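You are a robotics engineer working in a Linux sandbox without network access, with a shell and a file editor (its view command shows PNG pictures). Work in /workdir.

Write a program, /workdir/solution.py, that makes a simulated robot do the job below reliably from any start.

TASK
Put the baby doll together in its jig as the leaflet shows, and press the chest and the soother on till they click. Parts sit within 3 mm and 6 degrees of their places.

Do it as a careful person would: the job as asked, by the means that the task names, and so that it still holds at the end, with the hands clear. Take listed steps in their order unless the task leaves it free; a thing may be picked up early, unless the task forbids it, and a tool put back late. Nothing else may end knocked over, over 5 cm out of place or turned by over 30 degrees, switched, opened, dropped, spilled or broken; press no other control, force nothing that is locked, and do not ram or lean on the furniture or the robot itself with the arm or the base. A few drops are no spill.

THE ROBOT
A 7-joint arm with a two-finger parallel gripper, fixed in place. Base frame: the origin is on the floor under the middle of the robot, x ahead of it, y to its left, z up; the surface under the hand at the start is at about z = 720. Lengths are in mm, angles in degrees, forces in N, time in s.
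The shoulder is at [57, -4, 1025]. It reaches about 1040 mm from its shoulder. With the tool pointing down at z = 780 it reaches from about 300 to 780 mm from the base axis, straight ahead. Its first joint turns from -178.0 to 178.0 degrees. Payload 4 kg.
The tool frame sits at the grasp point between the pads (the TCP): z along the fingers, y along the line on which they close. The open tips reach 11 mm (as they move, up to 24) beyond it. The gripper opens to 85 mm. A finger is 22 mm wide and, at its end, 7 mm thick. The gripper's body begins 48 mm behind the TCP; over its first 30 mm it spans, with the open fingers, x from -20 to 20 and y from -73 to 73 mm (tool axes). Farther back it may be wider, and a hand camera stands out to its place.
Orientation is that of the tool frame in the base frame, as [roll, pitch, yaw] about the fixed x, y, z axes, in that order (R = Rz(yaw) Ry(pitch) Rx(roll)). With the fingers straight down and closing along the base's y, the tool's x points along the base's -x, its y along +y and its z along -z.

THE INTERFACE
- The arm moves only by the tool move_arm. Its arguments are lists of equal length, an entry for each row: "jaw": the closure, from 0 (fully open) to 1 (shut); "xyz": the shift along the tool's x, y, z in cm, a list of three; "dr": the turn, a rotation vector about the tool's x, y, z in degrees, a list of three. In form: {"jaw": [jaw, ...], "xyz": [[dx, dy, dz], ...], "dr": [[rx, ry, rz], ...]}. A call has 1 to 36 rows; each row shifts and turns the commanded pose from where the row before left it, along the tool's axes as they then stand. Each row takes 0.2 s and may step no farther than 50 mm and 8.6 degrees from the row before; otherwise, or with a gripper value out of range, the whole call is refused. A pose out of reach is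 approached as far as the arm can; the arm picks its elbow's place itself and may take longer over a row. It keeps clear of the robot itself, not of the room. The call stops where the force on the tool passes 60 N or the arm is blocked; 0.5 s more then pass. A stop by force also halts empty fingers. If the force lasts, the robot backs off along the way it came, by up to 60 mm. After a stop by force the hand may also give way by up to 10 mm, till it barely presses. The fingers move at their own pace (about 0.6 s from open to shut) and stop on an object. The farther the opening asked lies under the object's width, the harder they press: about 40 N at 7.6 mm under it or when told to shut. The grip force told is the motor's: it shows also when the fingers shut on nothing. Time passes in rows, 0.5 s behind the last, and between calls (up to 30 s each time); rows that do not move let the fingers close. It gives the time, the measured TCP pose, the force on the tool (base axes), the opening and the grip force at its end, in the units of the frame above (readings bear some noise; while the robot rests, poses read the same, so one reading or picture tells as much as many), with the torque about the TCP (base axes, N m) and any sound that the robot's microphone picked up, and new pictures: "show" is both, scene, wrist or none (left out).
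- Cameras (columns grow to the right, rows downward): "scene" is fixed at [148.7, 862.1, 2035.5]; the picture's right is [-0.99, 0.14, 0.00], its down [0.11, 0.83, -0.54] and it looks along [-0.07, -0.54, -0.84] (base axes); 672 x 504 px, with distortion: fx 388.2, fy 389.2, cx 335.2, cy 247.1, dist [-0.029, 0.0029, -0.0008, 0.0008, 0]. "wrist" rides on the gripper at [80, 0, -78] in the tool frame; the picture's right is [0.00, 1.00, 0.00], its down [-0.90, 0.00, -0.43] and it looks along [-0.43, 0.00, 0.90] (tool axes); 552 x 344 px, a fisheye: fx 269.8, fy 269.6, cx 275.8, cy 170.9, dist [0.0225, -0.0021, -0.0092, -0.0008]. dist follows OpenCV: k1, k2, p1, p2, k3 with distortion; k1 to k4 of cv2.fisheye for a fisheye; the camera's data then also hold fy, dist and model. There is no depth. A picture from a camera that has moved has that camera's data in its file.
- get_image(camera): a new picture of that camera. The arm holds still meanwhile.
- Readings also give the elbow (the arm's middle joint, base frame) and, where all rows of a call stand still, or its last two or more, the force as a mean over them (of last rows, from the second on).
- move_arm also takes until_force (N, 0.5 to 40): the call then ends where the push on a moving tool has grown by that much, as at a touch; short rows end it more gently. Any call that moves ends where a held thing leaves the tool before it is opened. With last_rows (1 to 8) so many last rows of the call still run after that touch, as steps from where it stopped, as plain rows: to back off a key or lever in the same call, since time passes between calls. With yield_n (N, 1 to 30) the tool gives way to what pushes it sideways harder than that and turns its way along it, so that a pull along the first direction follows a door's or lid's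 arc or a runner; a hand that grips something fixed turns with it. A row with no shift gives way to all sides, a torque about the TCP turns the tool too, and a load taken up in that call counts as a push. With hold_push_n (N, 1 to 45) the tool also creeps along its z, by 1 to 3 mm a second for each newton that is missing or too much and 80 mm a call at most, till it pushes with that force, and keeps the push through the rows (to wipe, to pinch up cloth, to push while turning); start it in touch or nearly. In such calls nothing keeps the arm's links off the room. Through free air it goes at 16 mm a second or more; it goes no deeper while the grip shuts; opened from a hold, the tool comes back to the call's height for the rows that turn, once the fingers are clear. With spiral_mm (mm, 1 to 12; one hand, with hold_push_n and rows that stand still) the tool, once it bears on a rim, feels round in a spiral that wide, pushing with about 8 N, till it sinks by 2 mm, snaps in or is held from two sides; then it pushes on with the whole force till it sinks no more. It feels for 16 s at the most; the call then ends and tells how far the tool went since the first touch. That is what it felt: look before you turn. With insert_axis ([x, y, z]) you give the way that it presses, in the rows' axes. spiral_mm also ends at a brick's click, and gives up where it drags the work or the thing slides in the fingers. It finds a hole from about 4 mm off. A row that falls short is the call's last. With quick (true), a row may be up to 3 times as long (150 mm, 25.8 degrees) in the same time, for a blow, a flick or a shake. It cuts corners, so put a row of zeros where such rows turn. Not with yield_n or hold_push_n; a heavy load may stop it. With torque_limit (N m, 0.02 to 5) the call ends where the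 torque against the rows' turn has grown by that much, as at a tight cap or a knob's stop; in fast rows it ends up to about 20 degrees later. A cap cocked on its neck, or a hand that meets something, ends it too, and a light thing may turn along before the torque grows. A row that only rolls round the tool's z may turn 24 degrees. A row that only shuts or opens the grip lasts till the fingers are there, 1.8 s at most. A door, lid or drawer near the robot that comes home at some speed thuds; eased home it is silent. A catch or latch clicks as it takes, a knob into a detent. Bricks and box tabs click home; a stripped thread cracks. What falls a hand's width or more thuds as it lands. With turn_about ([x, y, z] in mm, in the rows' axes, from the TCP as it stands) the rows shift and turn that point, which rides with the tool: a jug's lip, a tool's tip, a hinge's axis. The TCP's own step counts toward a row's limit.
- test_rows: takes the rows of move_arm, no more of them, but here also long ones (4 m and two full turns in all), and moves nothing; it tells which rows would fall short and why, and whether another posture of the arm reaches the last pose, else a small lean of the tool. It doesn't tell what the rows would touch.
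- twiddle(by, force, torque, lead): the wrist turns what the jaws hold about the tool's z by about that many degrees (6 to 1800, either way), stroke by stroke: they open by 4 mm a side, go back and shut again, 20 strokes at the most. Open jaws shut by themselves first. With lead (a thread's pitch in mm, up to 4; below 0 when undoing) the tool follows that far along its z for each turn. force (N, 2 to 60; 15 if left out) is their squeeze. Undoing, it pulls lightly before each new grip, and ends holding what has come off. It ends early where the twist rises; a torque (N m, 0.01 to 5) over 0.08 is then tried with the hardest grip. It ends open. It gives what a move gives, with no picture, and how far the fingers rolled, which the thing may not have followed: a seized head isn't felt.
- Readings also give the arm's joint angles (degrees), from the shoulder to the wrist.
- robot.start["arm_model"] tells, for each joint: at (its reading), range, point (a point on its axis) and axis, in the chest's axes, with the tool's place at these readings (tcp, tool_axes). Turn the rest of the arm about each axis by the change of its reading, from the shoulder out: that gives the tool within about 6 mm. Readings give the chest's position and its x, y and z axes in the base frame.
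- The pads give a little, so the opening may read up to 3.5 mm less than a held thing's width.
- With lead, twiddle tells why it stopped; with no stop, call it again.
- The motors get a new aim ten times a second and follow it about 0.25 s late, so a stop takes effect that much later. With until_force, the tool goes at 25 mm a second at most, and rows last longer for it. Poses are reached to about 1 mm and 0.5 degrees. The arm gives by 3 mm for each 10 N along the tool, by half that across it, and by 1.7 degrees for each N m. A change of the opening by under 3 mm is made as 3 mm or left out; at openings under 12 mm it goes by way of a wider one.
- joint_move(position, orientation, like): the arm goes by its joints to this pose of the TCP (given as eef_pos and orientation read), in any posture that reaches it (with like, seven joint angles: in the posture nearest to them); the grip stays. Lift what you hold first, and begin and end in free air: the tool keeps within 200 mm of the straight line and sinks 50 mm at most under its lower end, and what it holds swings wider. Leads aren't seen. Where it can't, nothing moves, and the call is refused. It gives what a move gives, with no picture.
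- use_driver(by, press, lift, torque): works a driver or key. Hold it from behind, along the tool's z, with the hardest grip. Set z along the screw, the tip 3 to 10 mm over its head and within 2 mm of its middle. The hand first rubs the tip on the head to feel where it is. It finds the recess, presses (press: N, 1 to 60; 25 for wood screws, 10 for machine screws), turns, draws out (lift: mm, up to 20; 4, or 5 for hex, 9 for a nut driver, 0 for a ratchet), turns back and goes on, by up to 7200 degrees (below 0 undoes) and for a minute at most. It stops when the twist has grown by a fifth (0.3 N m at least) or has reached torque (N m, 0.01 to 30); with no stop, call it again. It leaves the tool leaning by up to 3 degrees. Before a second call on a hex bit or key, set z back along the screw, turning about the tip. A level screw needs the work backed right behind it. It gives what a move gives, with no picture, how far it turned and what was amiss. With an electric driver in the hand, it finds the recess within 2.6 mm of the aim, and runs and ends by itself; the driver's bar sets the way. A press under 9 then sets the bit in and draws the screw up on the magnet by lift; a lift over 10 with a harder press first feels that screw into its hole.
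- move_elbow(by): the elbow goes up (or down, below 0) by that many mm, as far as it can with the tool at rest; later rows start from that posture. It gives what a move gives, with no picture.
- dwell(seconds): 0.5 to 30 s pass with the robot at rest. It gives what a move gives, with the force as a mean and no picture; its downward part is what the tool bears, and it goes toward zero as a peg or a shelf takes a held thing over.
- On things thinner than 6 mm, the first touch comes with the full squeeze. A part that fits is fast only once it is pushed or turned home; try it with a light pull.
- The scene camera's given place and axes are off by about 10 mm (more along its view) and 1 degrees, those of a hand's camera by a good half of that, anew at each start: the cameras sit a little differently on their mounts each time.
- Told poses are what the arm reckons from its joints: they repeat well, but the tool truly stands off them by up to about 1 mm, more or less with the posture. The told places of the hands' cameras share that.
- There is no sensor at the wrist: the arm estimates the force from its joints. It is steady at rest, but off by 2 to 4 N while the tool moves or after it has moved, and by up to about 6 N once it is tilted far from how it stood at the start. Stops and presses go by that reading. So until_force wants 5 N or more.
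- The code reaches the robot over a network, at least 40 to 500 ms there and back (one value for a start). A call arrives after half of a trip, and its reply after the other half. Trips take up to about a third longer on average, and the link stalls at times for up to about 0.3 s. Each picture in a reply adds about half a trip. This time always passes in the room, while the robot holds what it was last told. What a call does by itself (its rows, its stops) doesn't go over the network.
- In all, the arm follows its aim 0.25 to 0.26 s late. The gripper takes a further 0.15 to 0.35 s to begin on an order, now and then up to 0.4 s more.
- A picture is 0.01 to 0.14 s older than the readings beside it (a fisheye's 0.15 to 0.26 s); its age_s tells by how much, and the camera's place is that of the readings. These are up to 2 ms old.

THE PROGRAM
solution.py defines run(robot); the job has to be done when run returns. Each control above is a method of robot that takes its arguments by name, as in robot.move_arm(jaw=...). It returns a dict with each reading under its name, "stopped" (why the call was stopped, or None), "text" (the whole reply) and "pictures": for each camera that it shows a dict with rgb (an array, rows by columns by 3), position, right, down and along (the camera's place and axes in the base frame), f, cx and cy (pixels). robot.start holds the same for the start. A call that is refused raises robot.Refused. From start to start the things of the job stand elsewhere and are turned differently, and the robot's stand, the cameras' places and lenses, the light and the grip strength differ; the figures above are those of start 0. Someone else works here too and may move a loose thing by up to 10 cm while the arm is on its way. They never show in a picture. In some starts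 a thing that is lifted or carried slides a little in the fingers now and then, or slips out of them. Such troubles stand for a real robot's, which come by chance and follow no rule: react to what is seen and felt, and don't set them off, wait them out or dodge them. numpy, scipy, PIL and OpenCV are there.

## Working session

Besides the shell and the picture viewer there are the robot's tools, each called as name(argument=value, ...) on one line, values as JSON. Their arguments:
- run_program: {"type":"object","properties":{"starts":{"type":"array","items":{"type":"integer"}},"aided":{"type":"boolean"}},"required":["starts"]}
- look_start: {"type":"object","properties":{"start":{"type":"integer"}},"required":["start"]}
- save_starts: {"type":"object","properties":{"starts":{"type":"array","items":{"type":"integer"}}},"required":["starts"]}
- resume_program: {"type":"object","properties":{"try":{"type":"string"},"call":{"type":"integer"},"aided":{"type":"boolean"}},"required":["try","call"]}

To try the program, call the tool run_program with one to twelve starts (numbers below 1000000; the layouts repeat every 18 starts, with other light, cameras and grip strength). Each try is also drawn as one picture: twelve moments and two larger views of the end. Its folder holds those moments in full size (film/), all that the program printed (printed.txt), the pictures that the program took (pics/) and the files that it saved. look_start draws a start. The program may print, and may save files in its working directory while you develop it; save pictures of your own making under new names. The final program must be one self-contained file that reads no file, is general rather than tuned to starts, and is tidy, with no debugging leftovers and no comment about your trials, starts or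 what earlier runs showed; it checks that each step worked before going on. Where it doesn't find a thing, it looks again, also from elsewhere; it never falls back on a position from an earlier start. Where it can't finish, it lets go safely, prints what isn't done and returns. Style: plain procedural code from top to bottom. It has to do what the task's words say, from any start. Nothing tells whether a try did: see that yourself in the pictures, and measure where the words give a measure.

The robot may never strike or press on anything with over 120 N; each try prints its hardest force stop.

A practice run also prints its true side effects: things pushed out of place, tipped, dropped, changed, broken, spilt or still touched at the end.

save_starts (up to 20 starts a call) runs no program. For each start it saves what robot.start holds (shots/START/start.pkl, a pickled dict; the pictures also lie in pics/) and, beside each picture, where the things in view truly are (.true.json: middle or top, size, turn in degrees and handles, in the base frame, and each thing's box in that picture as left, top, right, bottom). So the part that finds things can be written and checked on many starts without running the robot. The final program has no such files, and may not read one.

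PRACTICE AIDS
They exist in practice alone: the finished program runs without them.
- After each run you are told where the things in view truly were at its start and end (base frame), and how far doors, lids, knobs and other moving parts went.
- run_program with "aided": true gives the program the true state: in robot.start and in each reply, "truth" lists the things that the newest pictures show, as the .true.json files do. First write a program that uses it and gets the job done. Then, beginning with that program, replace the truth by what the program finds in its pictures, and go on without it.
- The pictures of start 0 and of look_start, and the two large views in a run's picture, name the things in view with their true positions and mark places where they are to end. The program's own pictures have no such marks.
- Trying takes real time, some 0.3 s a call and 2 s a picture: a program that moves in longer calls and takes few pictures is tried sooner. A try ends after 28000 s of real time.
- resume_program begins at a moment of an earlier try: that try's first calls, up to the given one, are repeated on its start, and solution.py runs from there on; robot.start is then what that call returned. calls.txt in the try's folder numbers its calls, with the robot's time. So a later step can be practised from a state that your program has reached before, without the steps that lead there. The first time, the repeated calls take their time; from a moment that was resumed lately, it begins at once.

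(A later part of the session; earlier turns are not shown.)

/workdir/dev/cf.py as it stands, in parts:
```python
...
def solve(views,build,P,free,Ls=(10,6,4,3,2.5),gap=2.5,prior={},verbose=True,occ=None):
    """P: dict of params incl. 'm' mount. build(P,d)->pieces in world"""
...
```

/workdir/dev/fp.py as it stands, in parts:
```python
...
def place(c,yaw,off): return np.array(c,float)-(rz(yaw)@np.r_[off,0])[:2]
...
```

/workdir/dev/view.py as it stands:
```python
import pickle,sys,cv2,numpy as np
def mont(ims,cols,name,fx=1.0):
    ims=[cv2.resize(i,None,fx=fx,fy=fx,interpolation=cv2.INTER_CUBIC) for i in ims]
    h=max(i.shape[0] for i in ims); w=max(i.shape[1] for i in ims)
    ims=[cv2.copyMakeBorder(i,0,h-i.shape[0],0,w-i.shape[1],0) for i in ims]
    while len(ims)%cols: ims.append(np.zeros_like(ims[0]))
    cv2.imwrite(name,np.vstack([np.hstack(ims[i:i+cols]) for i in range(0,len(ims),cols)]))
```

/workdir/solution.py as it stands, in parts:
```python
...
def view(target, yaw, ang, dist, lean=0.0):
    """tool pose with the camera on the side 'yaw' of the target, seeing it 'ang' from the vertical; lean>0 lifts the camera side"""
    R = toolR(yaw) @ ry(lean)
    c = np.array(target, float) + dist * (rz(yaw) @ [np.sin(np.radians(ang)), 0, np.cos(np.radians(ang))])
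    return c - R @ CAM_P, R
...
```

run_program(starts=[0], aided=true)

```text
start 0: the program ran to its end; ended at 79 s after 36 calls; force stops 0; side effects: none; picture: runs/006_start0/film.png
truly, at the start (base frame, mm): doll back middle [642.0, 245.0, 732.0], turned -168.0 degrees; right doll leg middle [518.0, -218.0, 736.0], turned -106.0 degrees; right doll arm middle [487.0, 140.0, 729.0], turned 92.0 degrees; left doll leg middle [620.0, -237.0, 736.0], turned -77.0 degrees; left doll arm middle [752.0, 213.0, 729.0], turned 17.0 degrees; doll head middle [510.0, 47.0, 750.0], turned -9.0 degrees; steel weight middle [702.0, -102.0, 733.0], turned -128.0 degrees; steel weight middle [548.0, -29.0, 733.0], turned 104.0 degrees; voice drum middle [629.0, -115.0, 733.0], turned -13.0 degrees; doll chest middle [749.0, 323.0, 728.0], turned 7.0 degrees; soother middle [764.0, 47.0, 728.0], turned -167.0 degrees
truly, at the end (base frame, mm): doll back middle [642.0, 245.0, 732.0], turned -168.0 degrees; right doll leg middle [518.0, -218.0, 736.0], turned -106.0 degrees; right doll arm middle [487.0, 140.0, 729.0], turned 92.0 degrees; left doll leg middle [620.0, -237.0, 736.0], turned -77.0 degrees; left doll arm middle [752.0, 213.0, 729.0], turned 17.0 degrees; doll head middle [510.0, 47.0, 750.0], turned -9.0 degrees; steel weight middle [702.0, -102.0, 733.0], turned -128.0 degrees; steel weight middle [548.0, -29.0, 733.0], turned 104.0 degrees; voice drum middle [629.0, -115.0, 733.0], turned -13.0 degrees; doll chest middle [749.0, 323.0, 728.0], turned 7.0 degrees; soother middle [764.0, 47.0, 728.0], turned -167.0 degrees; leaflet middle [919.0, 68.0, 853.0], turned -91.0 degrees; parts holder middle [738.0, -195.0, 726.0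], turned -90.0 degrees
hest position: [-0.0, -0.2, 1024.7]
chest axes: [[1.0, 0.0, 0.0], [0.0, 1.0, 0.0], [0.0, 0.0, 1.0]]
[599.8, 100.3, 900.0] [179.9, 0.1, 120.1] [6.8, 39.7, -6.4, 77.0, 4.7, 63.4, 106.2] 66.3
[599.6, 100.4, 899.7] [179.9, -0.3, -130.0] [29.3, 42.6, 34.9, 77.6, -24.6, 67.7, -122.2] 78.9
{'stopped': None, 'text': 'would fall short: row 1 (row 1: joint 7 at its end (1 is at the shoulder); short by 8.0 mm and 16.0 degrees; another posture of the arm reaches the last pose)', 'would fall short': 'row 1 (row 1: joint 7 at its end (1 is at the shoulder); short by 8.0 mm and 16.0 degrees; another posture of the arm reaches the last pose)', 'truth': [{'name': 'doll back', 'centre': [642.0, 245.0, 732.0], 'size': [76.0, 58.0, 24.0], 'yaw': -168.0, 'tilt': 0, 'foot_top_z': [720.0, 744.0]}, {'name': 'right doll leg', 'centre': [518.0, -218.0, 736.0], 'size': [88.0, 35.0, 31.0], 'yaw': -106.0, 'tilt': 0, 'foot_top_z': [720.0, 751.0]}, {'name': 'right doll arm', 'centre': [487.0, 140.0, 729.0], 'size': [50.0, 52.0, 18.0], 'yaw': 92.0, 'tilt': 0, 'foot_top_z': [720.0, 738.0]}, {'name': 'left doll leg', 'centre': [620.0, -237.0, 736.0], 'size': [88.0, 35.0, 31.0], 'yaw': -77.0, 'tilt': 0, 'foot_top_z': [720.0, 751.0]}, {'name': 'left doll arm', 'centre': [752.0, 213.0, 729.0], 'size': [50.0, 52.0, 18.0], 'yaw': 17.0, 'tilt': 0, 'foot_top_z': [720.0, 738.0]}, {'name': 'doll head', 'centre': [510.0, 47.0, 750.0], 'size': [74.0, 59.0, 59.0], 'yaw': -9.0, 'tilt': 0, 'foot_top_z': [720.0, 779.0]}, {'name': 'steel weight', 'centre': [702.0, -102.0, 733.0], 'size': [16.0, 16.0, 26.0], 'yaw': -128.0, 'tilt': 0, 'foot_top_z': [720.0, 746.0]}, {'name': 'steel weight', 'centre': [548.0, -29.0, 733.0], 'size': [16.0, 16.0, 26.0], 'yaw': 104.0, 'tilt': 0, 'foot_top_z': [720.0, 746.0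]}, {'name': 'voice drum', 'centre': [629.0, -115.0, 733.0], 'size': [26.0, 26.0, 26.0], 'yaw': -13.0, 'tilt': 0, 'foot_top_z': [720.0, 746.0]}, {'name': 'doll chest', 'centre': [749.0, 323.0, 728.0], 'size': [76.0, 58.0, 16.0], 'yaw': 7.0, 'tilt': 0, 'foot_top_z': [720.0, 736.0]}, {'name': 'soother', 'centre': [764.0, 47.0, 728.0], 'size': [14.0, 14.0, 16.0], 'yaw': -167.0, 'tilt': 0, 'foot_top_z': [720.0, 736.0]}, {'name': 'leaflet', 'centre': [919.0, 68.0, 853.0], 'size': [420.0, 193.0, 265.0], 'yaw': -91.0, 'tilt': 0, 'foot_top_z': [720.0, 985.0]}, {'name': 'parts holder', 'centre': [738.0, -195.0, 726.0], 'size': [170.0, 50.0, 12.0], 'yaw': -90.0, 'tilt': 0, 'foot_top_z': [720.0, 732.0]}], 'pictures': {}}
```

```bash
cd /workdir; grep -v -E "^(chest|elbow|wrist_torque|orientation|grasp_force|width)" runs/006_start0/printed.txt | cut -c1-260 | head -60
```

```text
go [ 560. -130.  770.] yaw 90 rch 520 err [ 0.1  0.3 -0.4] 0.14 F [0.2, 1.8, 0.8] j [-28  50 -23  91  25  45  85] t 3.5
step [0, 0, 0] {} moved [0.  0.1 0.2] at [560.1, -129.6, 769.8] [179.9, 0.0, 90.0] F [0.3, 1.8, 0.9] None w 0.0 4.8
step [0, 0, 0] {} moved [-0.1  0.   0. ] at [560.0, -129.6, 769.8] [180.0, 0.0, 90.0] F [0.2, 1.9, 0.8] None w 0.0 6.0
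step [0, 0, 0] {} moved [0. 0. 0.] at [560.0, -129.6, 769.8] [179.9, 0.0, 90.0] F [0.2, 2.0, 0.7] None w 0.0 7.2
step [0.3, 0, 0] {} moved [0. 0. 0.] at [560.0, -129.6, 769.8] [179.9, 0.0, 90.0] F [0.2, 1.9, 0.9] None w 0.0 8.5
step [0.3, 0, 0] {} moved [ 0.8 -0.3  0. ] at [560.8, -129.9, 769.8] [180.0, -0.1, 90.0] F [0.1, 0.7, -0.1] None w 0.0 9.8
step [0.3, 0, 0] {} moved [0. 0. 0.] at [560.8, -129.9, 769.8] [179.9, 0.0, 90.0] F [0.1, 0.7, -0.1] None w 0.0 11.0
step [0.3, 0, 0] {} moved [-0.1  0.   0. ] at [560.7, -129.9, 769.8] [179.9, 0.0, 90.0] F [0.1, 0.7, -0.1] None w 0.0 12.3
step [0, -0.5, 0] {} moved [0.1 0.  0. ] at [560.8, -129.9, 769.8] [179.9, 0.0, 90.0] F [0.1, 0.8, -0.1] None w 0.0 13.5
step [0, -0.5, 0] {} moved [-0.1 -0.9  0.2] at [560.7, -130.8, 770.0] [179.9, -0.1, 90.0] F [0.3, 0.4, -1.1] None w 0.0 14.8
step [0, -0.5, 0] {} moved [ 0.   0.1 -0.1] at [560.7, -130.7, 769.9] [179.9, 0.0, 90.0] F [0.2, 0.4, -1.1] None w 0.0 16.0
step [0, -0.5, 0] {} moved [-0.2 -1.5  0.4] at [560.5, -132.2, 770.3] [179.9, -0.1, 90.0] F [0.6, 0.7, -1.5] None w 0.0 17.2
step [0, 0, -3] {} moved [-0.2  0.3 -3.6] at [560.3, -131.9, 766.7] [180.0, -0.1, 90.0] F [-0.2, 0.3, 0.0] None w 0.0 18.5
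step [0, 0, -3] {} moved [ 0.2  0.4 -2.7] at [560.5, -131.5, 764.0] [180.0, -0.1, 90.0] F [0.2, 0.0, -1.0] None w 0.0 19.8
step [0, 0, -3] {} moved [ 0.1 -0.2 -3.1] at [560.6, -131.7, 760.9] [180.0, -0.1, 90.0] F [-0.2, 0.4, -1.0] None w 0.0 21.1
step [-1, 1, 0] {} moved [-0.4  1.2  0.2] at [560.2, -130.5, 761.1] [179.9, 0.0, 90.0] F [-0.9, -0.6, -0.2] None w 0.0 22.3
step [-1, 1, 0] {} moved [-0.9  1.1 -0.1] at [559.3, -129.4, 761.0] [180.0, 0.0, 90.0] F [-0.1, 1.1, -0.2] None w 0.0 23.5
step [-1, 1, 0] {} moved [-0.9  1.1  0. ] at [558.4, -128.3, 761.0] [179.9, 0.0, 90.0] F [-0.8, -0.6, -0.7] None w 0.0 24.8
step [0, 0, -25] {'until_force': 5} moved [ -0.6  -0.6 -17.2] at [557.8, -128.9, 743.8] [180.0, 0.0, 90.0] F [0.2, 0.3, 1.4] stopped in row 9: the force on the tool changed by as much as was asked; the commanded pose now lies on the row's line, as far along as
time_s: 27.4
eef_pos: [557.8, -128.9, 743.8]
wrist_force: [0.2, 0.3, 1.4]
joint angles: [-27.8, 51.9, -21.9, 91.7, 26.2, 41.6, 83.6]
joints allow a turn about the tool's z of: [330.0, -120.0]
stopped in row 9: the force on the tool changed by as much as was asked; the commanded pose now lies on the row's line, as far along as the tool got
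step [0, 0, 0] {} moved [ 0.1 -0.1  0. ] at [557.9, -129.0, 743.8] [180.0, 0.0, 90.0] F [0.3, 0.0, 0.9] None w 0.0 28.8
step [0, 0, 0] {} moved [0. 0. 0.] at [557.9, -129.0, 743.8] [180.0, 0.0, 90.0] F [0.4, 0.0, 1.0] None w 0.0 30.3
step [0, 0, -1] {} moved [0. 0. 0.] at [557.9, -129.0, 743.8] [180.0, 0.0, 90.0] F [-0.3, 0.2, 3.3] None w 0.0 31.6
step [0, 0, -1] {} moved [0. 0. 0.] at [557.9, -129.0, 743.8] [179.9, 0.0, 90.0] F [-0.8, 0.3, 5.2] None w 0.0 32.9
step [0, 0, -3] {} moved [0. 0. 0.] at [557.9, -129.0, 743.8] [179.9, 0.0, 89.9] F [-2.8, -0.6, 10.8] None w 0.0 34.1
step [0, 0, 0] {} moved [0. 0. 0.] at [557.9, -129.0, 743.8] [179.9, 0.0, 89.9] F [-2.8, -0.5, 10.9] None w 0.0 35.6
step [0, 0, 10] {} moved [0.3 1.  5. ] at [558.2, -128.0, 748.8] [180.0, 0.0, 90.0] F [-1.9, -0.4, -1.6] None w 0.0 36.8
step [0, 0, -12] {'until_force': 5} moved [-0.1 -0.6 -5. ] at [558.1, -128.6, 743.8] [180.0, 0.0, 90.0] F [0.8, -1.1, 0.9] stopped in row 7: the force on the tool changed by as much as was asked; the commanded pose now lies on the row's line, as far along as t
time_s: 39.0
eef_pos: [558.1, -128.6, 743.8]
wrist_force: [0.8, -1.1, 0.9]
joint angles: [-27.7, 51.9, -21.9, 91.6, 26.2, 41.6, 83.6]
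joints allow a turn about the tool's z of: [330.0, -120.0]
stopped in row 7: the force on the tool changed by as much as was asked; the commanded pose now lies on the row's line, as far along as the tool got
step [0, 0, 0] {'hold_push_n': 40} moved [ 0.   0.  -0.1] at [558.1, -128.6, 743.7] [179.9, 0.0, 90.0] F [-12.1, 1.4, 40.3] None w 0.0 41.5
time_s: 41.5
eef_pos: [558.1, -128.6, 743.7]
wrist_force: [-12.1, 1.4, 40.3]
mean force: [-9.88, 0.99, 32.47]
joint angles: [-27.6, 52.0, -21.9, 91.6, 26.3, 41.5, 83.5]
joints allow a turn about the tool's z of: [330.0, -120.0]
step [0, 0, 0] {} moved [0. 0. 0.] at [558.1, -128.6, 743.7] [179.9, 0.0, 90.0] F [-12.1, 1.4, 40.3] None w 0.0 42.9
step [0, 0, 10] {} moved [0.3 0.  0. ] at [558.4, -128.6, 743.7] [179.8, 0.0, 89.9] F [-6.0, 1.3, 22.5] None w 0.0 44.2
step [0, 0, 0] {} moved [0. 0. 0.] at [558.4, -128.6, 743.7] [179.8, 0.0, 89.9] F [-6.0, 1.2, 22.6] None w 0.0 45.6
go [ 560. -130.  900.] yaw 90 rch 549 err [ -0.1   0.7 -10.4] 0.17 F [-0.2, -1.0, 0.1] j [-31  40 -28  84  20  61  89] t 47.3
time_s: 56.4
eef_pos: [599.6, 99.9, 900.0]
wrist_force: [0.7, -1.1, -0.7]
joint angles: [11.3, 39.4, 1.7, 77.0, -1.1, 63.6, -69.3]
[599.8, 100.3, 900.0] [179.9, 0.1, 120.1] [6.8, 39.7, -6.4, 77.0, 4.7, 63.4, 106.2] 66.3
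[599.6, 100.4, 899.7] [179.9, -0.3, -130.0] [29.3, 42.6, 34.9, 77.6, -24.6, 67.7, -122.2] 78.9
{'stopped': None, 'text': 'would fall short: row 1 (row 1: joint 7 at its end (1 is at the shoulder); short by 8.0 mm and 16.0 degrees; another posture of the arm reaches the last pose)', 'would fall short': 'row 1 (row 1: joint 7 at its end (1 is at the shoul
```

```bash
cd /workdir; mkdir -p src
cat > src/1_shapes.py <<'E'
"""Put the baby doll together in its jig, in the order of the leaflet.

The parts and the jig are described as sets of convex, coloured pieces. Their
outlines are fitted to the edges in the wrist camera's pictures, on the table,
in the fingers and in the doll. Lengths are in mm, angles in degrees.

The jig's frame lies on the table under the middle pad: x runs to the doll's
feet, y to its left, z up. Each part's frame is parallel to it once in place.
"""
from functools import lru_cache
from itertools import product
from types import SimpleNamespace

import cv2
import numpy as np
from scipy.spatial import ConvexHull
from scipy.spatial.transform import Rotation

world = SimpleNamespace()


# ---------------------------------------------------------------- geometry

X_AXIS, Y_AXIS, Z_AXIS = np.eye(3)


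def unit(v):
    v = np.asarray(v, float)
    return v / np.maximum(np.linalg.norm(v, axis=-1, keepdims=True), 1e-9)


def wrap(angle):
    return (angle + 180) % 360 - 180


def frame(position=(0, 0, 0), turn=(0, 0, 0)):
    """A 4 x 4 pose from a position and a rotation vector."""
    pose = np.eye(4)
    pose[:3, :3] = cv2.Rodrigues(np.radians(np.asarray(turn, float)))[0]
    pose[:3, 3] = position
    return pose


def inverse(pose):
    back = np.eye(4)
    back[:3, :3] = pose[:3, :3].T
    back[:3, 3] = -pose[:3, 3] @ pose[:3, :3]
    return back


def apply(pose, points):
    return np.asarray(points, float) @ pose[:3, :3].T + pose[:3, 3]


def turn_of(pose):
    return Rotation.from_matrix(pose[:3, :3]).as_rotvec(degrees=True)


def shifted(pose, step):
    return frame(step) @ pose


def raised(pose, height):
    return shifted(pose, (0, 0, height))


def turned(pose, turn, pivot):
    return frame(pivot, turn) @ frame(-np.asarray(pivot)) @ pose


def turn_between(a, b):
    """The shortest turn that takes the direction a to the direction b."""
    axis = np.cross(a, b)
    return unit(axis) * np.degrees(np.arctan2(np.linalg.norm(axis), np.dot(a, b)))


def angle_between(a, b):
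    return float(np.degrees(np.arccos(np.clip(np.dot(a, b), -1, 1))))


# ------------------------------------------------------------------ shapes

def box(x0, x1, y0, y1, z0, z1):
    return np.array(list(product((x0, x1), (y0, y1), (z0, z1))), float)


def ball(centre, radii, count=200):
    k = np.arange(count) + 0.5
    z, angle = 1 - 2 * k / count, k * np.pi * (3 - 5 ** 0.5)
    ring = np.sqrt(1 - z * z)
    return np.add(centre, np.c_[ring * np.cos(angle), ring * np.sin(angle), z] * radii)


def lathe(origin, axis, *profile):
    """Circles round an axis, each given as (distance along it, radius)."""
    axis = unit(axis)
    u = unit(np.cross(axis, (0.3, 0.5, 0.8)))
    angle = np.linspace(0, 2 * np.pi, 32, endpoint=False)
    circle = np.outer(np.cos(angle), u) + np.outer(np.sin(angle), np.cross(axis, u))
    return np.vstack([origin + axis * along + circle * radius for along, radius in profile])


def corner(*profile):
    """A rounded corner of the doll's trunk, given as (height, radius) pairs."""
    angle = np.radians(np.linspace(0, 90, 7))
    return np.vstack([np.c_[27.8 + r * np.cos(angle), 18.8 + r * np.sin(angle), np.full(7, z)]
                      for z, r in profile])


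def left_and_right(points):
    return [points, points * (1, -1, 1)]


def all_corners(points):
    return left_and_right(points) + left_and_right(points * (-1, 1, 1))


def piece(colour, *clouds):
    """The convex hull of point clouds, with the planes that bound it."""
    points = np.vstack(clouds)
    hull = ConvexHull(points)
    points = points[hull.vertices]
    planes = np.unique(hull.equations.round(4), axis=0)
    if len(planes) > 120:
        normals = np.vstack([ball((0, 0, 0), 1, 110), np.eye(3), -np.eye(3)])
        planes = np.c_[normals, -(points @ normals.T).max(0)]
    centre = (points.min(0) + points.max(0)) / 2
    return SimpleNamespace(colour=colour, points=points, planes=planes, centre=centre,
                           radius=np.linalg.norm(points - centre, axis=1).max())


def pieces(colour, clouds):
    return [piece(colour, cloud) for cloud in clouds]


def peg(height, axis, colour):
    origin = np.array((0, 0, height))
    return [piece(colour, lathe(origin, axis, (0, 6.3), (2, 6.3))),
            piece(colour, lathe(origin, axis, (2, 4), (13, 4)))]


def jig_shape():
    return ([piece("wood", box(-111.3, 127.1, -85.2, 85.2, 0, 4.6)),
             piece("cream", box(-29.8, 29.8, -21.9, 21.9, 4.6, 11.9)),
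             piece("cream", box(-91.7, -51.9, -15.9, 15.9, 4.6, 6.2))]
            + pieces("cream", left_and_right(box(-65.6, -8.2, 35.2, 77.6, 4.6, 18.5)))
            + pieces("cream", left_and_right(box(46.1, 121.5, 3.1, 41.8, 4.6, 15.5)))
            + pieces("fence", left_and_right(box(-1, 22, 30, 33, 4.6, 17)))
            + pieces("fence", [box(39, 42, -20, 20, 4.6, 17), box(-42, -39, -20, 20, 4.6, 17)])
            + pieces("clamp", [box(-132, -111, -12, 12, 0, 7), box(127, 148, -12, 12, 0, 7)]))


def back_shape():
    walls = [box(-27.8, 27.8, 25.5, 28.8, 4, 11.5), box(-17.3, 27.8, 25.5, 28.8, 11.5, 19.7),
             box(-28.5, -26.2, 25.5, 28.8, 11.5, 19.7), box(-37.8, -34.5, 4.5, 18.8, 11.5, 19.7),
             box(-8.5, 3, 22.2, 24.5, 3, 24), box(-33.1, -30.9, 9.2, 16.7, 3, 24)]
    ends = [box(-37.8, -34.5, -18.8, 18.8, 4, 11.5), box(34.5, 37.8, -18.8, 18.8, 4, 11.5),
            box(34.5, 37.8, -9.5, 9.5, 11.5, 19.7), box(31.4, 33.6, -5, 5, 3, 24)]
    rings = [lathe(np.array((x, y, 0)), Z_AXIS, (10.3, r), (10.6, r))
             for x, y, r in ((-12.2, 0, 15.5), (15.2, 11.3, 10.5), (15.2, -11.3, 10.5))]
    return ([piece("green", *all_corners(corner((0.5, 6), (1.7, 8.8), (4.5, 10))))]
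            + pieces("green", all_corners(corner((4, 10), (19, 10), (19.7, 9.4), (19.7, 6.7))))
            + pieces("green", [w for wall in walls for w in left_and_right(wall)] + ends)
            + pieces("ring", rings))


def chest_shape():
    lid = corner((0, 9.9), (11.6, 9.9), (13.4, 9.3), (14.8, 7.3), (15.6, 3.8))
    collar = lathe(np.zeros(3), Z_AXIS, (15.5, 1), (15.8, 1)) * (9.3, 10.2, 1) + (-26.2, 10, 0)
    buttons = [lathe(np.array((x, 0, 0)), Z_AXIS, (15.5, 2.8), (16.5, 2.8)) for x in (-9.1, 4.9, 18.8)]
    return [piece("green", *all_corners(lid))] + pieces("cream", left_and_right(collar) + buttons)


def right_leg_shape():
    hip, cuff = np.array((20.8, -0.1, 12)), np.array((39.9, -9, 10.5))
    knee = ball((49.2, -13, 10), 10.1)
    return peg(12, X_AXIS, "green") + [
        piece("green", ball(hip, 12.2), lathe(cuff, cuff - hip, (0, 11.05))),
        piece("skin", knee, lathe(cuff, cuff - hip, (0, 10.8))),
        piece("skin", knee, ball((77.7, -8.8, 7.3), 7.1)),
        piece("cream", ball((77.2, -9, 7.7), 7.9), ball((80.3, -10.1, 23.4), 7.3))]


def right_arm_shape():
    return peg(9, -Y_AXIS, "green") + [
        piece("green", ball((0, -17.8, 9), 9.2), ball((0.9, -30.3, 8.7), 9.1)),
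        piece("skin", ball((2, -39.4, 8), 8.2), ball((-31.4, -46, 5.6), 5.2)),
        piece("skin", ball((-32.4, -44.3, 7.3), (6.4, 7, 7.1)), ball((-29.9, -39, 8.6), 4.2),
              ball((-36, -40.4, 10.4), 2.8), ball((-36.3, -48.4, 10.7), 2.5))]


def head_shape():
    skull = np.vstack([ball((-44.2, 0, 26.7), (29.5, 26.4, 28.6), 700),
                       ball((-43.5, 0, 35.3), (25, 22.5, 20.7), 400),
                       ball((-29, 0, 33.5), (18.7, 20.8, 20.5), 400)])
    skull[:, 2] = np.maximum(skull[:, 2], 0)
    neck = lathe(np.array((0, 0, 21.3)), -X_AXIS, (8.5, 9.2), (18, 10.8))
    bumps = (left_and_right(ball((-29.3, 9.7, 42), 10.6))
             + left_and_right(ball((-37.5, 26.5, 25.7), (6.8, 2.5, 4.4), 100))
             + [ball((-35.7, 0, 55.3), 3.2, 60)])
    lips = lathe(np.array((-25.5, 0, 0)), Z_AXIS, (54, 5), (54.9, 5), (55.5, 4.2))
    return peg(21.3, -X_AXIS, "skin") + pieces("skin", [skull, neck] + bumps) + [piece("lips", lips)]


def upright(colour, *profile):
    return piece(colour, lathe(np.zeros(3), Z_AXIS, *profile))


def mirrored(shape):
    return [piece(p.colour, p.points * (1, -1, 1)) for p in shape]


SHAPES = {
    "jig": jig_shape(),
    "back": back_shape(),
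    "weight": [upright("steel", (25, 8), (26, 7)), upright("mirror", (0, 7), (1, 8), (25, 8))],
    "drum": [upright("red", (0, 12), (1, 12.9), (25, 12.9), (26, 12))],
    "right leg": right_leg_shape(),
    "left leg": mirrored(right_leg_shape()),
    "right arm": right_arm_shape(),
    "left arm": mirrored(right_arm_shape()),
    "head": head_shape(),
    "chest": chest_shape(),
    "soother": [upright("pink", (0.2, 2.1), (4, 2.2)), upright("pink", (3.9, 5), (5.1, 6.9), (6.5, 7)),
                upright("pink", (6, 6), (15, 5.8), (16, 5))],
}
POINTS = {kind: np.vstack([p.points for p in shape]) for kind, shape in SHAPES.items()}
MIDDLE = {kind: (points.min(0) + points.max(0)) / 2 for kind, points in POINTS.items()}
ROUND = ("weight", "drum", "soother")


def body(kind, pose):
    return SimpleNamespace(kind=kind, shape=SHAPES[kind], pose=pose)


def middle(thing):
    return apply(thing.pose, MIDDLE[thing.kind])


def tip_reach(width):
    """How far the finger tips reach beyond the TCP at an opening."""
    return np.sqrt(57.5 ** 2 - (width / 2 - 5.5) ** 2) - 33.3


@lru_cache(maxsize=None)
def hand_shape(width):
    """The gripper and its camera in the tool's frame."""
    y, z = width / 2, tip_reach(width)
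    finger = [box(-11, 11, y, y + 7.5, z - 37.5, z),
              np.vstack([box(-8.5, 8.5, y + 6, y + 13, z - 8, z - 7),
                         box(-13.5, 13.5, y + 6, y + 26, z - 39, z - 38)]),
              np.vstack([box(-19.5, 19.5, y + 2, y + 38, z - 46, z - 38), box(-19.5, 19.5, 8, 73, -79, -62)])]
    housing = [box(-20, 20, -42, 42, -79, -48), lathe(np.zeros(3), -Z_AXIS, (78, 42), (260, 48)),
               box(40, 103, -25, 25, -120, -84)]
    return pieces("hand", [c for cloud in finger for c in left_and_right(cloud)] + housing)
E
cat > src/2_vision.py <<'E'


# ---------------------------------------------------------------- pictures

# Hues as log(red / green), log(blue / green) and their spread, with the table's blue as reference.
HUES = {"table": (-0.235, 0.235, 0.09), "green": (-0.36, -0.05, 0.14), "skin": (0.18, -0.11, 0.11),
        "wood": (0.26, -0.27, 0.12), "cream": (0.0, -0.01, 0.08), "steel": (0.0, 0.0, 0.13),
        "red": (0.85, -0.1, 0.3), "pink": (0.42, 0.16, 0.18), "lips": (0.48, 0.0, 0.17)}
UNSEEN = ("fence", "clamp", "hand")


def hue_of(rgb):
    log = np.log(np.maximum(rgb, 0) + 6)
    return log[..., 0] - log[..., 1], log[..., 2] - log[..., 1]


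def likeness(hue, colour):
    a, b, spread = HUES[colour]
    return 1 / (1 + (((hue[0] - a) ** 2 + (hue[1] - b) ** 2) / (1.5 * spread ** 2)) ** 2)


def white_balanced(rgb):
    """Scale the channels so that the table has its reference hue."""
    hues = np.stack(hue_of(rgb[::4, ::4].astype(np.float32)), -1).reshape(-1, 2)
    centre = world.table_hue
    for window in (0.13, 0.1, 0.07, 0.07):
        near = np.linalg.norm(hues - centre, axis=1) < window
        if near.mean() > 0.05:
            centre = np.median(hues[near], axis=0)
    if near.mean() > 0.2:
        world.table_hue = centre
    red, blue = np.exp(HUES["table"][:2] - world.table_hue)
    return (rgb * (red, 1, blue)).astype(np.float32)


def tool_of(reply):
    pose = frame(reply["eef_pos"])
    pose[:3, :3] = Rotation.from_euler("xyz", reply["orientation"], degrees=True).as_matrix()
    return pose


def keep_picture(reply):
    picture = SimpleNamespace(image=white_balanced(reply["pictures"]["wrist"]["rgb"]),
                              tool=tool_of(reply), width=reply["width"])
    world.pictures = world.pictures[-59:] + [picture]
    return picture


def told_mount(reply):
    """The wrist camera's pose on the tool, as the robot tells it."""
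    data = reply["pictures"]["wrist"]
    camera = frame(data["position"])
    camera[:3, :3] = Rotation.from_matrix(np.c_[data["right"], data["down"], data["along"]]).as_matrix()
    return inverse(tool_of(reply)) @ camera


def camera_of(picture):
    return picture.tool @ world.mount


def hand_in(picture):
    return SimpleNamespace(kind="hand", shape=hand_shape(round(picture.width))[:-2], pose=picture.tool)


def pixels(rays):
    """Where rays, given in the camera's axes, fall in the fisheye picture."""
    lens = world.lens
    side = np.hypot(rays[..., 0], rays[..., 1]) + 1e-9
    angle = np.arctan2(side, rays[..., 2])
    scale = angle * np.polyval([*lens["dist"][::-1], 1], np.minimum(angle, 1.3) ** 2) / side
    return np.stack([lens["f"] * rays[..., 0] * scale + lens["cx"],
                     lens["fy"] * rays[..., 1] * scale + lens["cy"]], -1).astype(np.float32)


def ray_of(picture, pixel):
    lens = world.lens
    flat = (np.asarray(pixel) - (lens["cx"], lens["cy"])) / (lens["f"], lens["fy"])
    angle = bent = np.linalg.norm(flat)
    for _ in range(8):
        angle = bent / np.polyval([*lens["dist"][::-1], 1], angle ** 2)
    return camera_of(picture)[:3, :3] @ np.r_[unit(flat) * np.sin(angle), np.cos(angle)]


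def project(picture, points):
    return pixels(apply(inverse(camera_of(picture)), points))


def in_view(uv, border=6):
    height, width = world.lens["rgb"].shape[:2]
    u, v = uv[..., 0], uv[..., 1]
    return ((u > border) & (u < width - border) & (v > border) & (v < height - border)
            & (np.hypot(u - width / 2, v - height / 2) < 0.52 * width - border))


def sample(image, uv, method=cv2.INTER_LINEAR):
    """Read an image at pixel positions that are laid out in any array."""
    flat = uv.reshape(-1, 2)
    table = np.resize(flat, (len(flat) // 1000 + 1, 1000, 2))
    values = cv2.remap(image, table, None, method)
    return values.reshape(-1, *image.shape[2:])[:len(flat)].reshape(*uv.shape[:-1], *image.shape[2:])


# ----------------------------------------------------- fitting of outlines

def depths(part, eye, rays):
    """How far rays from the eye go until they enter a piece; infinite where they miss it."""
    result = np.full(len(rays), np.inf)
    offset = part.centre - eye
    near = offset @ offset - (rays @ offset) ** 2 < part.radius ** 2
    if near.any():
        slope = rays[near] @ part.planes[:, :3].T
        t = -(part.planes[:, :3] @ eye + part.planes[:, 3]) / np.where(slope == 0, 1e-9, slope)
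        enter, leave = np.where(slope < 0, t, -np.inf).max(1), np.where(slope >= 0, t, np.inf).min(1)
        result[near] = np.where((enter < leave) & (enter > 0), enter, np.inf)
    return result


def rim(part, eye, spacing):
    """Points on a piece's outline as seen from the eye, with their outward normals."""
    offsets = part.points - eye
    ahead = unit(part.centre - eye)
    u = unit(np.cross(ahead, (0.3, 0.5, 0.8)))
    flat = np.c_[offsets @ u, offsets @ np.cross(ahead, u)] / np.maximum(offsets @ ahead, 1)[:, None]
    first = cv2.convexHull(flat.astype(np.float32), returnPoints=False)[:, 0]
    second = np.roll(first, -1)
    ends = np.r_[0, np.cumsum(np.linalg.norm(flat[second] - flat[first], axis=1))] * world.lens["f"]
    along = np.arange(spacing / 2, min(ends[-1], 4000), spacing)
    k = np.searchsorted(ends, along) - 1
    a, b = offsets[first[k]], offsets[second[k]]
    share = ((along - ends[k]) / (ends[k + 1] - ends[k]))[:, None]
    normals = unit(np.cross(a, b))
    return eye + a + (b - a) * share, -normals * np.sign(normals @ ahead)[:, None]


def outline(thing, picture, others, spacing):
    """The visible outline of a body: points, normals and the colour inside."""
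    camera = camera_of(picture)
    eye = camera[:3, 3]
    own_eye = apply(inverse(thing.pose), eye)
    seen = [p for p in thing.shape if p.colour not in UNSEEN]
    rims = [rim(p, own_eye, spacing) for p in seen]
    owner = np.concatenate([np.full(len(r[0]), id(p)) for p, r in zip(seen, rims)])
    colours = np.concatenate([np.full(len(r[0]), p.colour, "U8") for p, r in zip(seen, rims)])
    points = apply(thing.pose, np.vstack([r[0] for r in rims]))
    normals = np.vstack([r[1] for r in rims]) @ thing.pose[:3, :3].T
    distance = np.linalg.norm(points - eye, axis=1)
    rays = (points - eye) / distance[:, None]
    keep = in_view(pixels(rays @ camera[:3, :3]))
    for other in [thing, hand_in(picture)] + [o for o in others if o is not thing]:
        local_eye = apply(inverse(other.pose), eye)
        for margin in (0.3, 2.5) if other is thing else (-1, 2.5):
            k = np.flatnonzero(keep)
            local = (rays[k] + normals[k] * margin / world.lens["f"]) @ other.pose[:3, :3]
            for part in other.shape:
                depth = depths(part, local_eye, local)
                hit = np.flatnonzero(np.isfinite(depth))
                j = k[hit]
                hidden = (depth[hit] < distance[j] - 0.3) | (colours[j] == part.colour)
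                keep[j[hidden & ((owner[j] != id(part)) | (other is not thing))]] = False
    return points[keep], normals[keep], colours[keep]


def profiles(picture, points, normals, steps):
    """The picture's colours across an outline, at steps given in pixels."""
    camera = camera_of(picture)
    rays = unit(points - camera[:3, 3])[:, None] + normals[:, None] * steps[:, None] / world.lens["f"]
    return sample(picture.image, pixels(rays @ camera[:3, :3]), cv2.INTER_CUBIC)


def boundary(profile, colours, inner, outer):
    """How much the colours at inner and outer steps look like a piece's boundary, from 0 to 1."""
    result = np.zeros(profile[:, inner, 0].shape)
    for colour in set(colours):
        rows = profile[colours == colour]
        if colour == "mirror":
            value = 0.5
        elif colour == "ring":
            value = np.clip(4 * (rows[:, inner, 1] / (rows[:, outer, 1] + 5) - 1), 0, 1)
        else:
            like = likeness(hue_of(rows), colour)
            value = like[:, inner] * (1 - (0.6 if colour == "steel" else 0.9) * like[:, outer])
        result[colours == colour] = value
    return result


def find_edges(picture, points, normals, colours, span):
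    """For each outline point, how many pixels further out the picture has its edge (NaN: nowhere)."""
    if not len(points):
        return np.zeros(0)
    steps = np.arange(-span - 3, span + 3.1, 0.5)
    profile = profiles(picture, points, normals, steps)
    change = profile[:, 2:] - profile[:, :-2]
    grey = change.mean(-1, keepdims=True)
    slope = cv2.blur(np.sqrt(grey[..., 0] ** 2 + 4 * ((change - grey) ** 2).mean(-1)), (3, 1))
    before, peak, after = slope[:, 3:-5], slope[:, 4:-4], slope[:, 5:-3]
    gate = boundary(profile, colours, slice(2, -8), slice(9, -1))
    gate[(peak < before) | (peak <= after) | (peak < 4) | (gate < 0.2)] = 0
    steps = steps[5:-5]
    best = np.arange(len(points)), (np.minimum(peak, 25) * gate / (1 + (steps / span) ** 2)).argmax(1)
    bend = np.minimum(before[best] - 2 * peak[best] + after[best], -1e-6)
    return np.where(gate[best] > 0, steps[best[1]] + 0.25 * (before[best] - after[best]) / bend, np.nan)


def robust_step(rates, gaps, span, stiffness, drift):
    """The change of parameters that closes the gaps, against a spring that is stretched by drift."""
    found = np.isfinite(gaps)
    rates, gaps = rates[found], gaps[found]
    step = np.zeros(len(drift))
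    for scale in (span, span / 2, span / 4, span / 5, span / 5):
        weighted = rates.T / (1 + ((gaps - rates @ step) / scale) ** 2)
        step = np.linalg.solve(weighted @ rates + stiffness, weighted @ gaps - stiffness @ drift)
    return step


def edge_rates(points, normals, eye, pivot):
    """Pixels by which outline points move per mm of shift and per degree of turn about the pivot."""
    scale = world.lens["f"] / np.linalg.norm(points - eye, axis=1)[:, None]
    return np.c_[normals, np.radians(np.cross(points - pivot, normals))] * scale


def fit(thing, pictures, slack, others=(), spans=(7, 4, 2.5, 2), axes=np.eye(3), spacing=2.0):
    """Move a body onto its edges in the pictures; gives the share of its outline that matches.

    slack tells how far it is likely to be off: three shifts and three turns along the given axes.
    """
    basis = np.kron(np.eye(2), axes)
    stiffness = basis @ np.diag(1 / np.square(slack)) @ basis.T
    drift = np.zeros(6)
    for span in spans:
        pivot, rates, gaps = middle(thing), [], []
        for picture in pictures:
            points, normals, colours = outline(thing, picture, others, spacing)
            gaps.append(find_edges(picture, points, normals, colours, span))
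            rates.append(edge_rates(points, normals, camera_of(picture)[:3, 3], pivot))
        rates, gaps = np.vstack(rates), np.concatenate(gaps)
        step = robust_step(rates, gaps, span, stiffness, drift)
        thing.pose = shifted(turned(thing.pose, step[3:], pivot), step[:3])
        drift += step
    return np.sum(abs(gaps - rates @ step) < 1.0) / max(len(gaps), 12)


def calibrate(pictures, spans):
    """Fit the jig's pose and the camera's true seat on the tool together."""
    stiffness = np.diag(1 / np.square([50, 50, 1, 0.002, 0.002, 20, 6, 6, 6, 1, 1, 1]))
    drift = np.zeros(12)
    for span in spans:
        pivot, rates, gaps = middle(world.jig), [], []
        for picture in pictures:
            points, normals, colours = outline(world.jig, picture, world.parts, 4.0)
            eye = camera_of(picture)[:3, 3]
            to_tool = np.kron(np.eye(2), picture.tool[:3, :3])
            gaps.append(find_edges(picture, points, normals, colours, span))
            rates.append(np.c_[edge_rates(points, normals, eye, pivot),
                               -edge_rates(points, normals, eye, eye) @ to_tool])
        rates, gaps = np.vstack(rates), np.concatenate(gaps)
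        step = robust_step(rates, gaps, span, stiffness, drift)
        world.jig.pose = shifted(turned(world.jig.pose, step[3:6], pivot), step[:3])
        world.mount = shifted(turned(world.mount, step[9:], world.mount[:3, 3]), step[6:9])
        drift += step
    return np.sum(abs(gaps - rates @ step) < 1.0) / max(len(gaps), 100)


def stencil(picture, things, margin=0):
    """For each pixel the colour's index in PALETTE of the body that it shows; 0 where there is none."""
    camera = camera_of(picture)
    drawn = []
    for thing in things:
        eye = apply(inverse(thing.pose), camera[:3, 3])
        for part in thing.shape:
            points = apply(thing.pose, rim(part, eye, 4.0)[0])
            if len(points) > 2:
                drawn.append((points[:, 2].max(), PALETTE.index(part.colour), project(picture, points)))
    mask = np.zeros(picture.image.shape[:2], np.uint8)
    for _, index, uv in sorted(drawn, key=lambda d: d[0]):
        cv2.fillPoly(mask, [np.round(uv * 8).astype(np.int32)], index, shift=3)
    return cv2.dilate(mask, np.ones((2 * margin + 1,) * 2, np.uint8))


PALETTE = ("table", "wood", "fence", "cream", "clamp", "green", "ring", "skin", "lips", "red", "pink",
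           "steel", "mirror", "hand")
E
cat > src/3_motion.py <<'E'


# --------------------------------------------------------------- the arm

TOOL_DOWN = frame(turn=(180, 0, 0))
TRAVEL_HEIGHT = 135


def tool_pose(position, heading, lean=0.0):
    """The tool with its camera towards the heading; a positive lean lifts the camera's side."""
    return frame(position, (0, 0, heading)) @ TOOL_DOWN @ frame(turn=(0, lean, 0))


def heading_and_tilt(pose):
    tilt = turn_between(-Z_AXIS, pose[:3, 2])
    side = frame(turn=-tilt)[:3, :3] @ pose[:3, 0]
    return np.degrees(np.arctan2(side[1], side[0])), tilt


def azimuth(point):
    x, y = (point - world.arm.points[0])[:2]
    return np.degrees(np.arctan2(y, x))


def read_arm(reply):
    model = reply["arm_model"]
    chest = frame(reply["chest position"])
    chest[:3, :3] = np.transpose(reply["chest axes"])
    tool = frame(model["tcp"])
    tool[:3, :3] = np.transpose(model["tool_axes"])
    points, tool = apply(chest, model["point"]), chest @ tool
    links = np.linalg.norm(points[3] - points[1]) + np.linalg.norm(points[5] - points[3])
    return SimpleNamespace(home=np.array(model["at"]), limits=np.array(model["range"]), points=points,
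                           axes=unit(model["axis"]) @ chest[:3, :3].T, tool=tool, links=links,
                           wrist=apply(inverse(tool), points[5]))


def forward(joints):
    """The tool's pose at these joint angles, and the arm's Jacobian."""
    arm = world.arm
    turn, shift, axes, points = np.eye(3), np.zeros(3), np.zeros((7, 3)), np.zeros((7, 3))
    for k, angle in enumerate(np.radians(joints - arm.home)):
        axes[k], points[k] = turn @ arm.axes[k], turn @ arm.points[k] + shift
        turn = turn @ cv2.Rodrigues(arm.axes[k] * angle)[0]
        shift = points[k] - turn @ arm.points[k]
    pose = frame(shift)
    pose[:3, :3] = turn
    pose = pose @ arm.tool
    return pose, np.vstack([np.cross(axes, pose[:3, 3] - points).T / 300, axes.T])


def within_reach(pose):
    return np.linalg.norm(apply(pose, world.arm.wrist) - world.arm.points[1]) < 0.985 * world.arm.links


def follow(joints, path, room=5.0):
    """The joint angles after the tool has gone along a path; None if it nears a limit or a singularity."""
    for goal in path:
        if joints is None or not within_reach(goal):
            return None
        before = joints
        for _ in range(2):
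            pose, jacobian = forward(joints)
            error = np.r_[(goal - pose)[:3, 3] / 300, cv2.Rodrigues(goal[:3, :3] @ pose[:3, :3].T)[0][:, 0]]
            solved = np.linalg.solve(jacobian @ jacobian.T + 1e-5 * np.eye(6), error)
            joints = joints + np.degrees(jacobian.T @ solved)
        low, high = world.arm.limits.T
        if min((joints - low).min(), (high - joints).min()) < room or abs(joints - before).max() > 25:
            return None
    return joints


def line(start, end, laps=0, step=30.0, turn_from=0.0):
    """Poses on the straight way. laps adds full turns; the turn begins after the share turn_from."""
    (first, first_tilt), (last, last_tilt) = heading_and_tilt(start), heading_and_tilt(end)
    swing, way = wrap(last - first) + 360 * laps, (end - start)[:3, 3]
    turning = abs(swing) / (1 - turn_from) + np.linalg.norm(last_tilt - first_tilt)
    count = int(max(np.linalg.norm(way) / step, turning / 7.5)) + 1
    return [frame(start[:3, 3] + way * s, first_tilt + (last_tilt - first_tilt) * s)
            @ tool_pose((0, 0, 0), first + swing * max(s - turn_from, 0) / (1 - turn_from))
            for s in np.arange(1, count + 1) / count]


def laps_between(joints, start, end):
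    """The ways round that the last joint may allow, the shorter first."""
    swing = wrap(heading_and_tilt(end)[0] - heading_and_tilt(start)[0])
    final = joints[6] + swing - wrap(azimuth(end[:3, 3]) - azimuth(start[:3, 3]))
    return [laps for laps in (0, -int(np.sign(swing))) if abs(final + 360 * laps) < 215]


def postures(pose):
    """Joint angles that hold the tool at the pose, with the elbow on top or swung to a side."""
    bearing = azimuth(pose[:3, 3])
    roll = wrap(heading_and_tilt(pose)[0] - bearing)
    for swivel in (0, 35, -35):
        seed = np.array((bearing + 0.6 * swivel, 48, swivel, 75, -0.8 * swivel, 58,
                         np.clip(roll + 0.8 * swivel, -150, 150)))
        joints = follow(seed, line(forward(seed)[0], pose, step=45), room=7)
        if joints is not None:
            yield joints


def joints_now():
    return np.array(world.reply["joint angles"])


def tool_now():
    return tool_of(world.reply)


def table_height():
    return world.jig.pose[2, 3]


def send(path, width=None, rest=0, **options):
    """Run the tool through poses. Rows build on the commanded pose, which world.aim keeps track of."""
    if width is not None:
        world.jaw = float(np.clip(1 - width / 85, 0, 1))
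    poses = [world.aim] + list(path)
    rows = [inverse(a) @ b for a, b in zip(poses, poses[1:])] + [np.eye(4)] * rest
    for first in range(0, len(rows), 36):
        batch = rows[first:first + 36]
        world.reply = world.robot.move_arm(jaw=[world.jaw] * len(batch),
                                           xyz=[(row[:3, 3] / 10).tolist() for row in batch],
                                           dr=[turn_of(row).tolist() for row in batch], **options)
        if world.reply["stopped"]:
            world.aim = tool_now()
            return False
    world.aim = poses[-1]
    return True


def move(pose, step=30.0, **options):
    return send(line(world.aim, pose, step=step), **options)


def set_opening(width):
    send([], width, rest=4)


def take_picture():
    """A picture with the arm at rest."""
    send([], rest=1, show="wrist")
    return keep_picture(world.reply)


def rise(height):
    """Lift the tool straight up to a height over the table, as far as the arm's reach allows."""
    goal = raised(world.aim, max(table_height() + height - world.aim[2, 3], 0))
    while not within_reach(goal) and goal[2, 3] > world.aim[2, 3]:
        goal = raised(goal, -5)
    if goal[2, 3] > world.aim[2, 3] + 1:
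        move(goal, step=40)


def overhead(pose):
    """The pose at travel height, drawn in towards the robot as far as its reach requires."""
    high = raised(pose, max(table_height() + TRAVEL_HEIGHT - pose[2, 3], 0))
    inward = unit((world.arm.points[0] - pose[:3, 3]) * (1, 1, 0))
    for _ in range(60):
        if not within_reach(high):
            high = shifted(high, 5 * inward)
    return high


def way_to(start, joints, pose):
    """A path for the empty hand over everything on the table, and the joint angles at its end."""
    first, last = overhead(start), overhead(pose)
    for laps in laps_between(joints, first, last):
        path = line(start, first, step=40) + line(first, last, laps, step=45) + line(last, pose)
        end = follow(joints, path, room=3)
        if end is not None:
            return path, end
    return None, None


def change_posture(pose, joints):
    """Take up another posture, high over the near side of the table, from which the pose is reached."""
    def station(tool):
        bearing = np.radians(azimuth(pose[:3, 3]))
        spot = world.arm.points[0] + 500 * np.array((np.cos(bearing), np.sin(bearing), 0))
        return tool_pose((*spot[:2], table_height() + 230), heading_and_tilt(tool)[0])

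    move(overhead(world.aim), step=40)
    retreat = line(world.aim, station(world.aim), step=45)
    while retreat and follow(joints_now(), retreat, room=1) is None:
        retreat.pop()
    send(retreat)
    goal = station(pose)
    like = follow(joints, line(pose, overhead(pose)) + line(overhead(pose), goal), room=-20)
    like = next(postures(goal), joints) if like is None else like
    euler = Rotation.from_matrix(goal[:3, :3]).as_euler("xyz", degrees=True)
    try:
        world.reply = world.robot.joint_move(position=goal[:3, 3].tolist(), orientation=euler.tolist(),
                                             like=np.clip(like, *world.arm.limits.T).tolist())
    except world.robot.Refused:
        return
    world.aim = tool_now()


def travel(pose, joints, tolerance=45.0):
    """Take the empty hand to a pose, in about the posture given; tells whether it got there."""
    path, end = way_to(world.aim, joints_now(), pose)
    if path is None or abs(end - joints).max() > tolerance:
        change_posture(pose, joints)
        path, end = way_to(world.aim, joints_now(), pose)
    if path is None or not send(path):
        return False
    return np.linalg.norm((tool_now() - pose)[:3, 3]) < 5
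E
```

```text
(no output)
```

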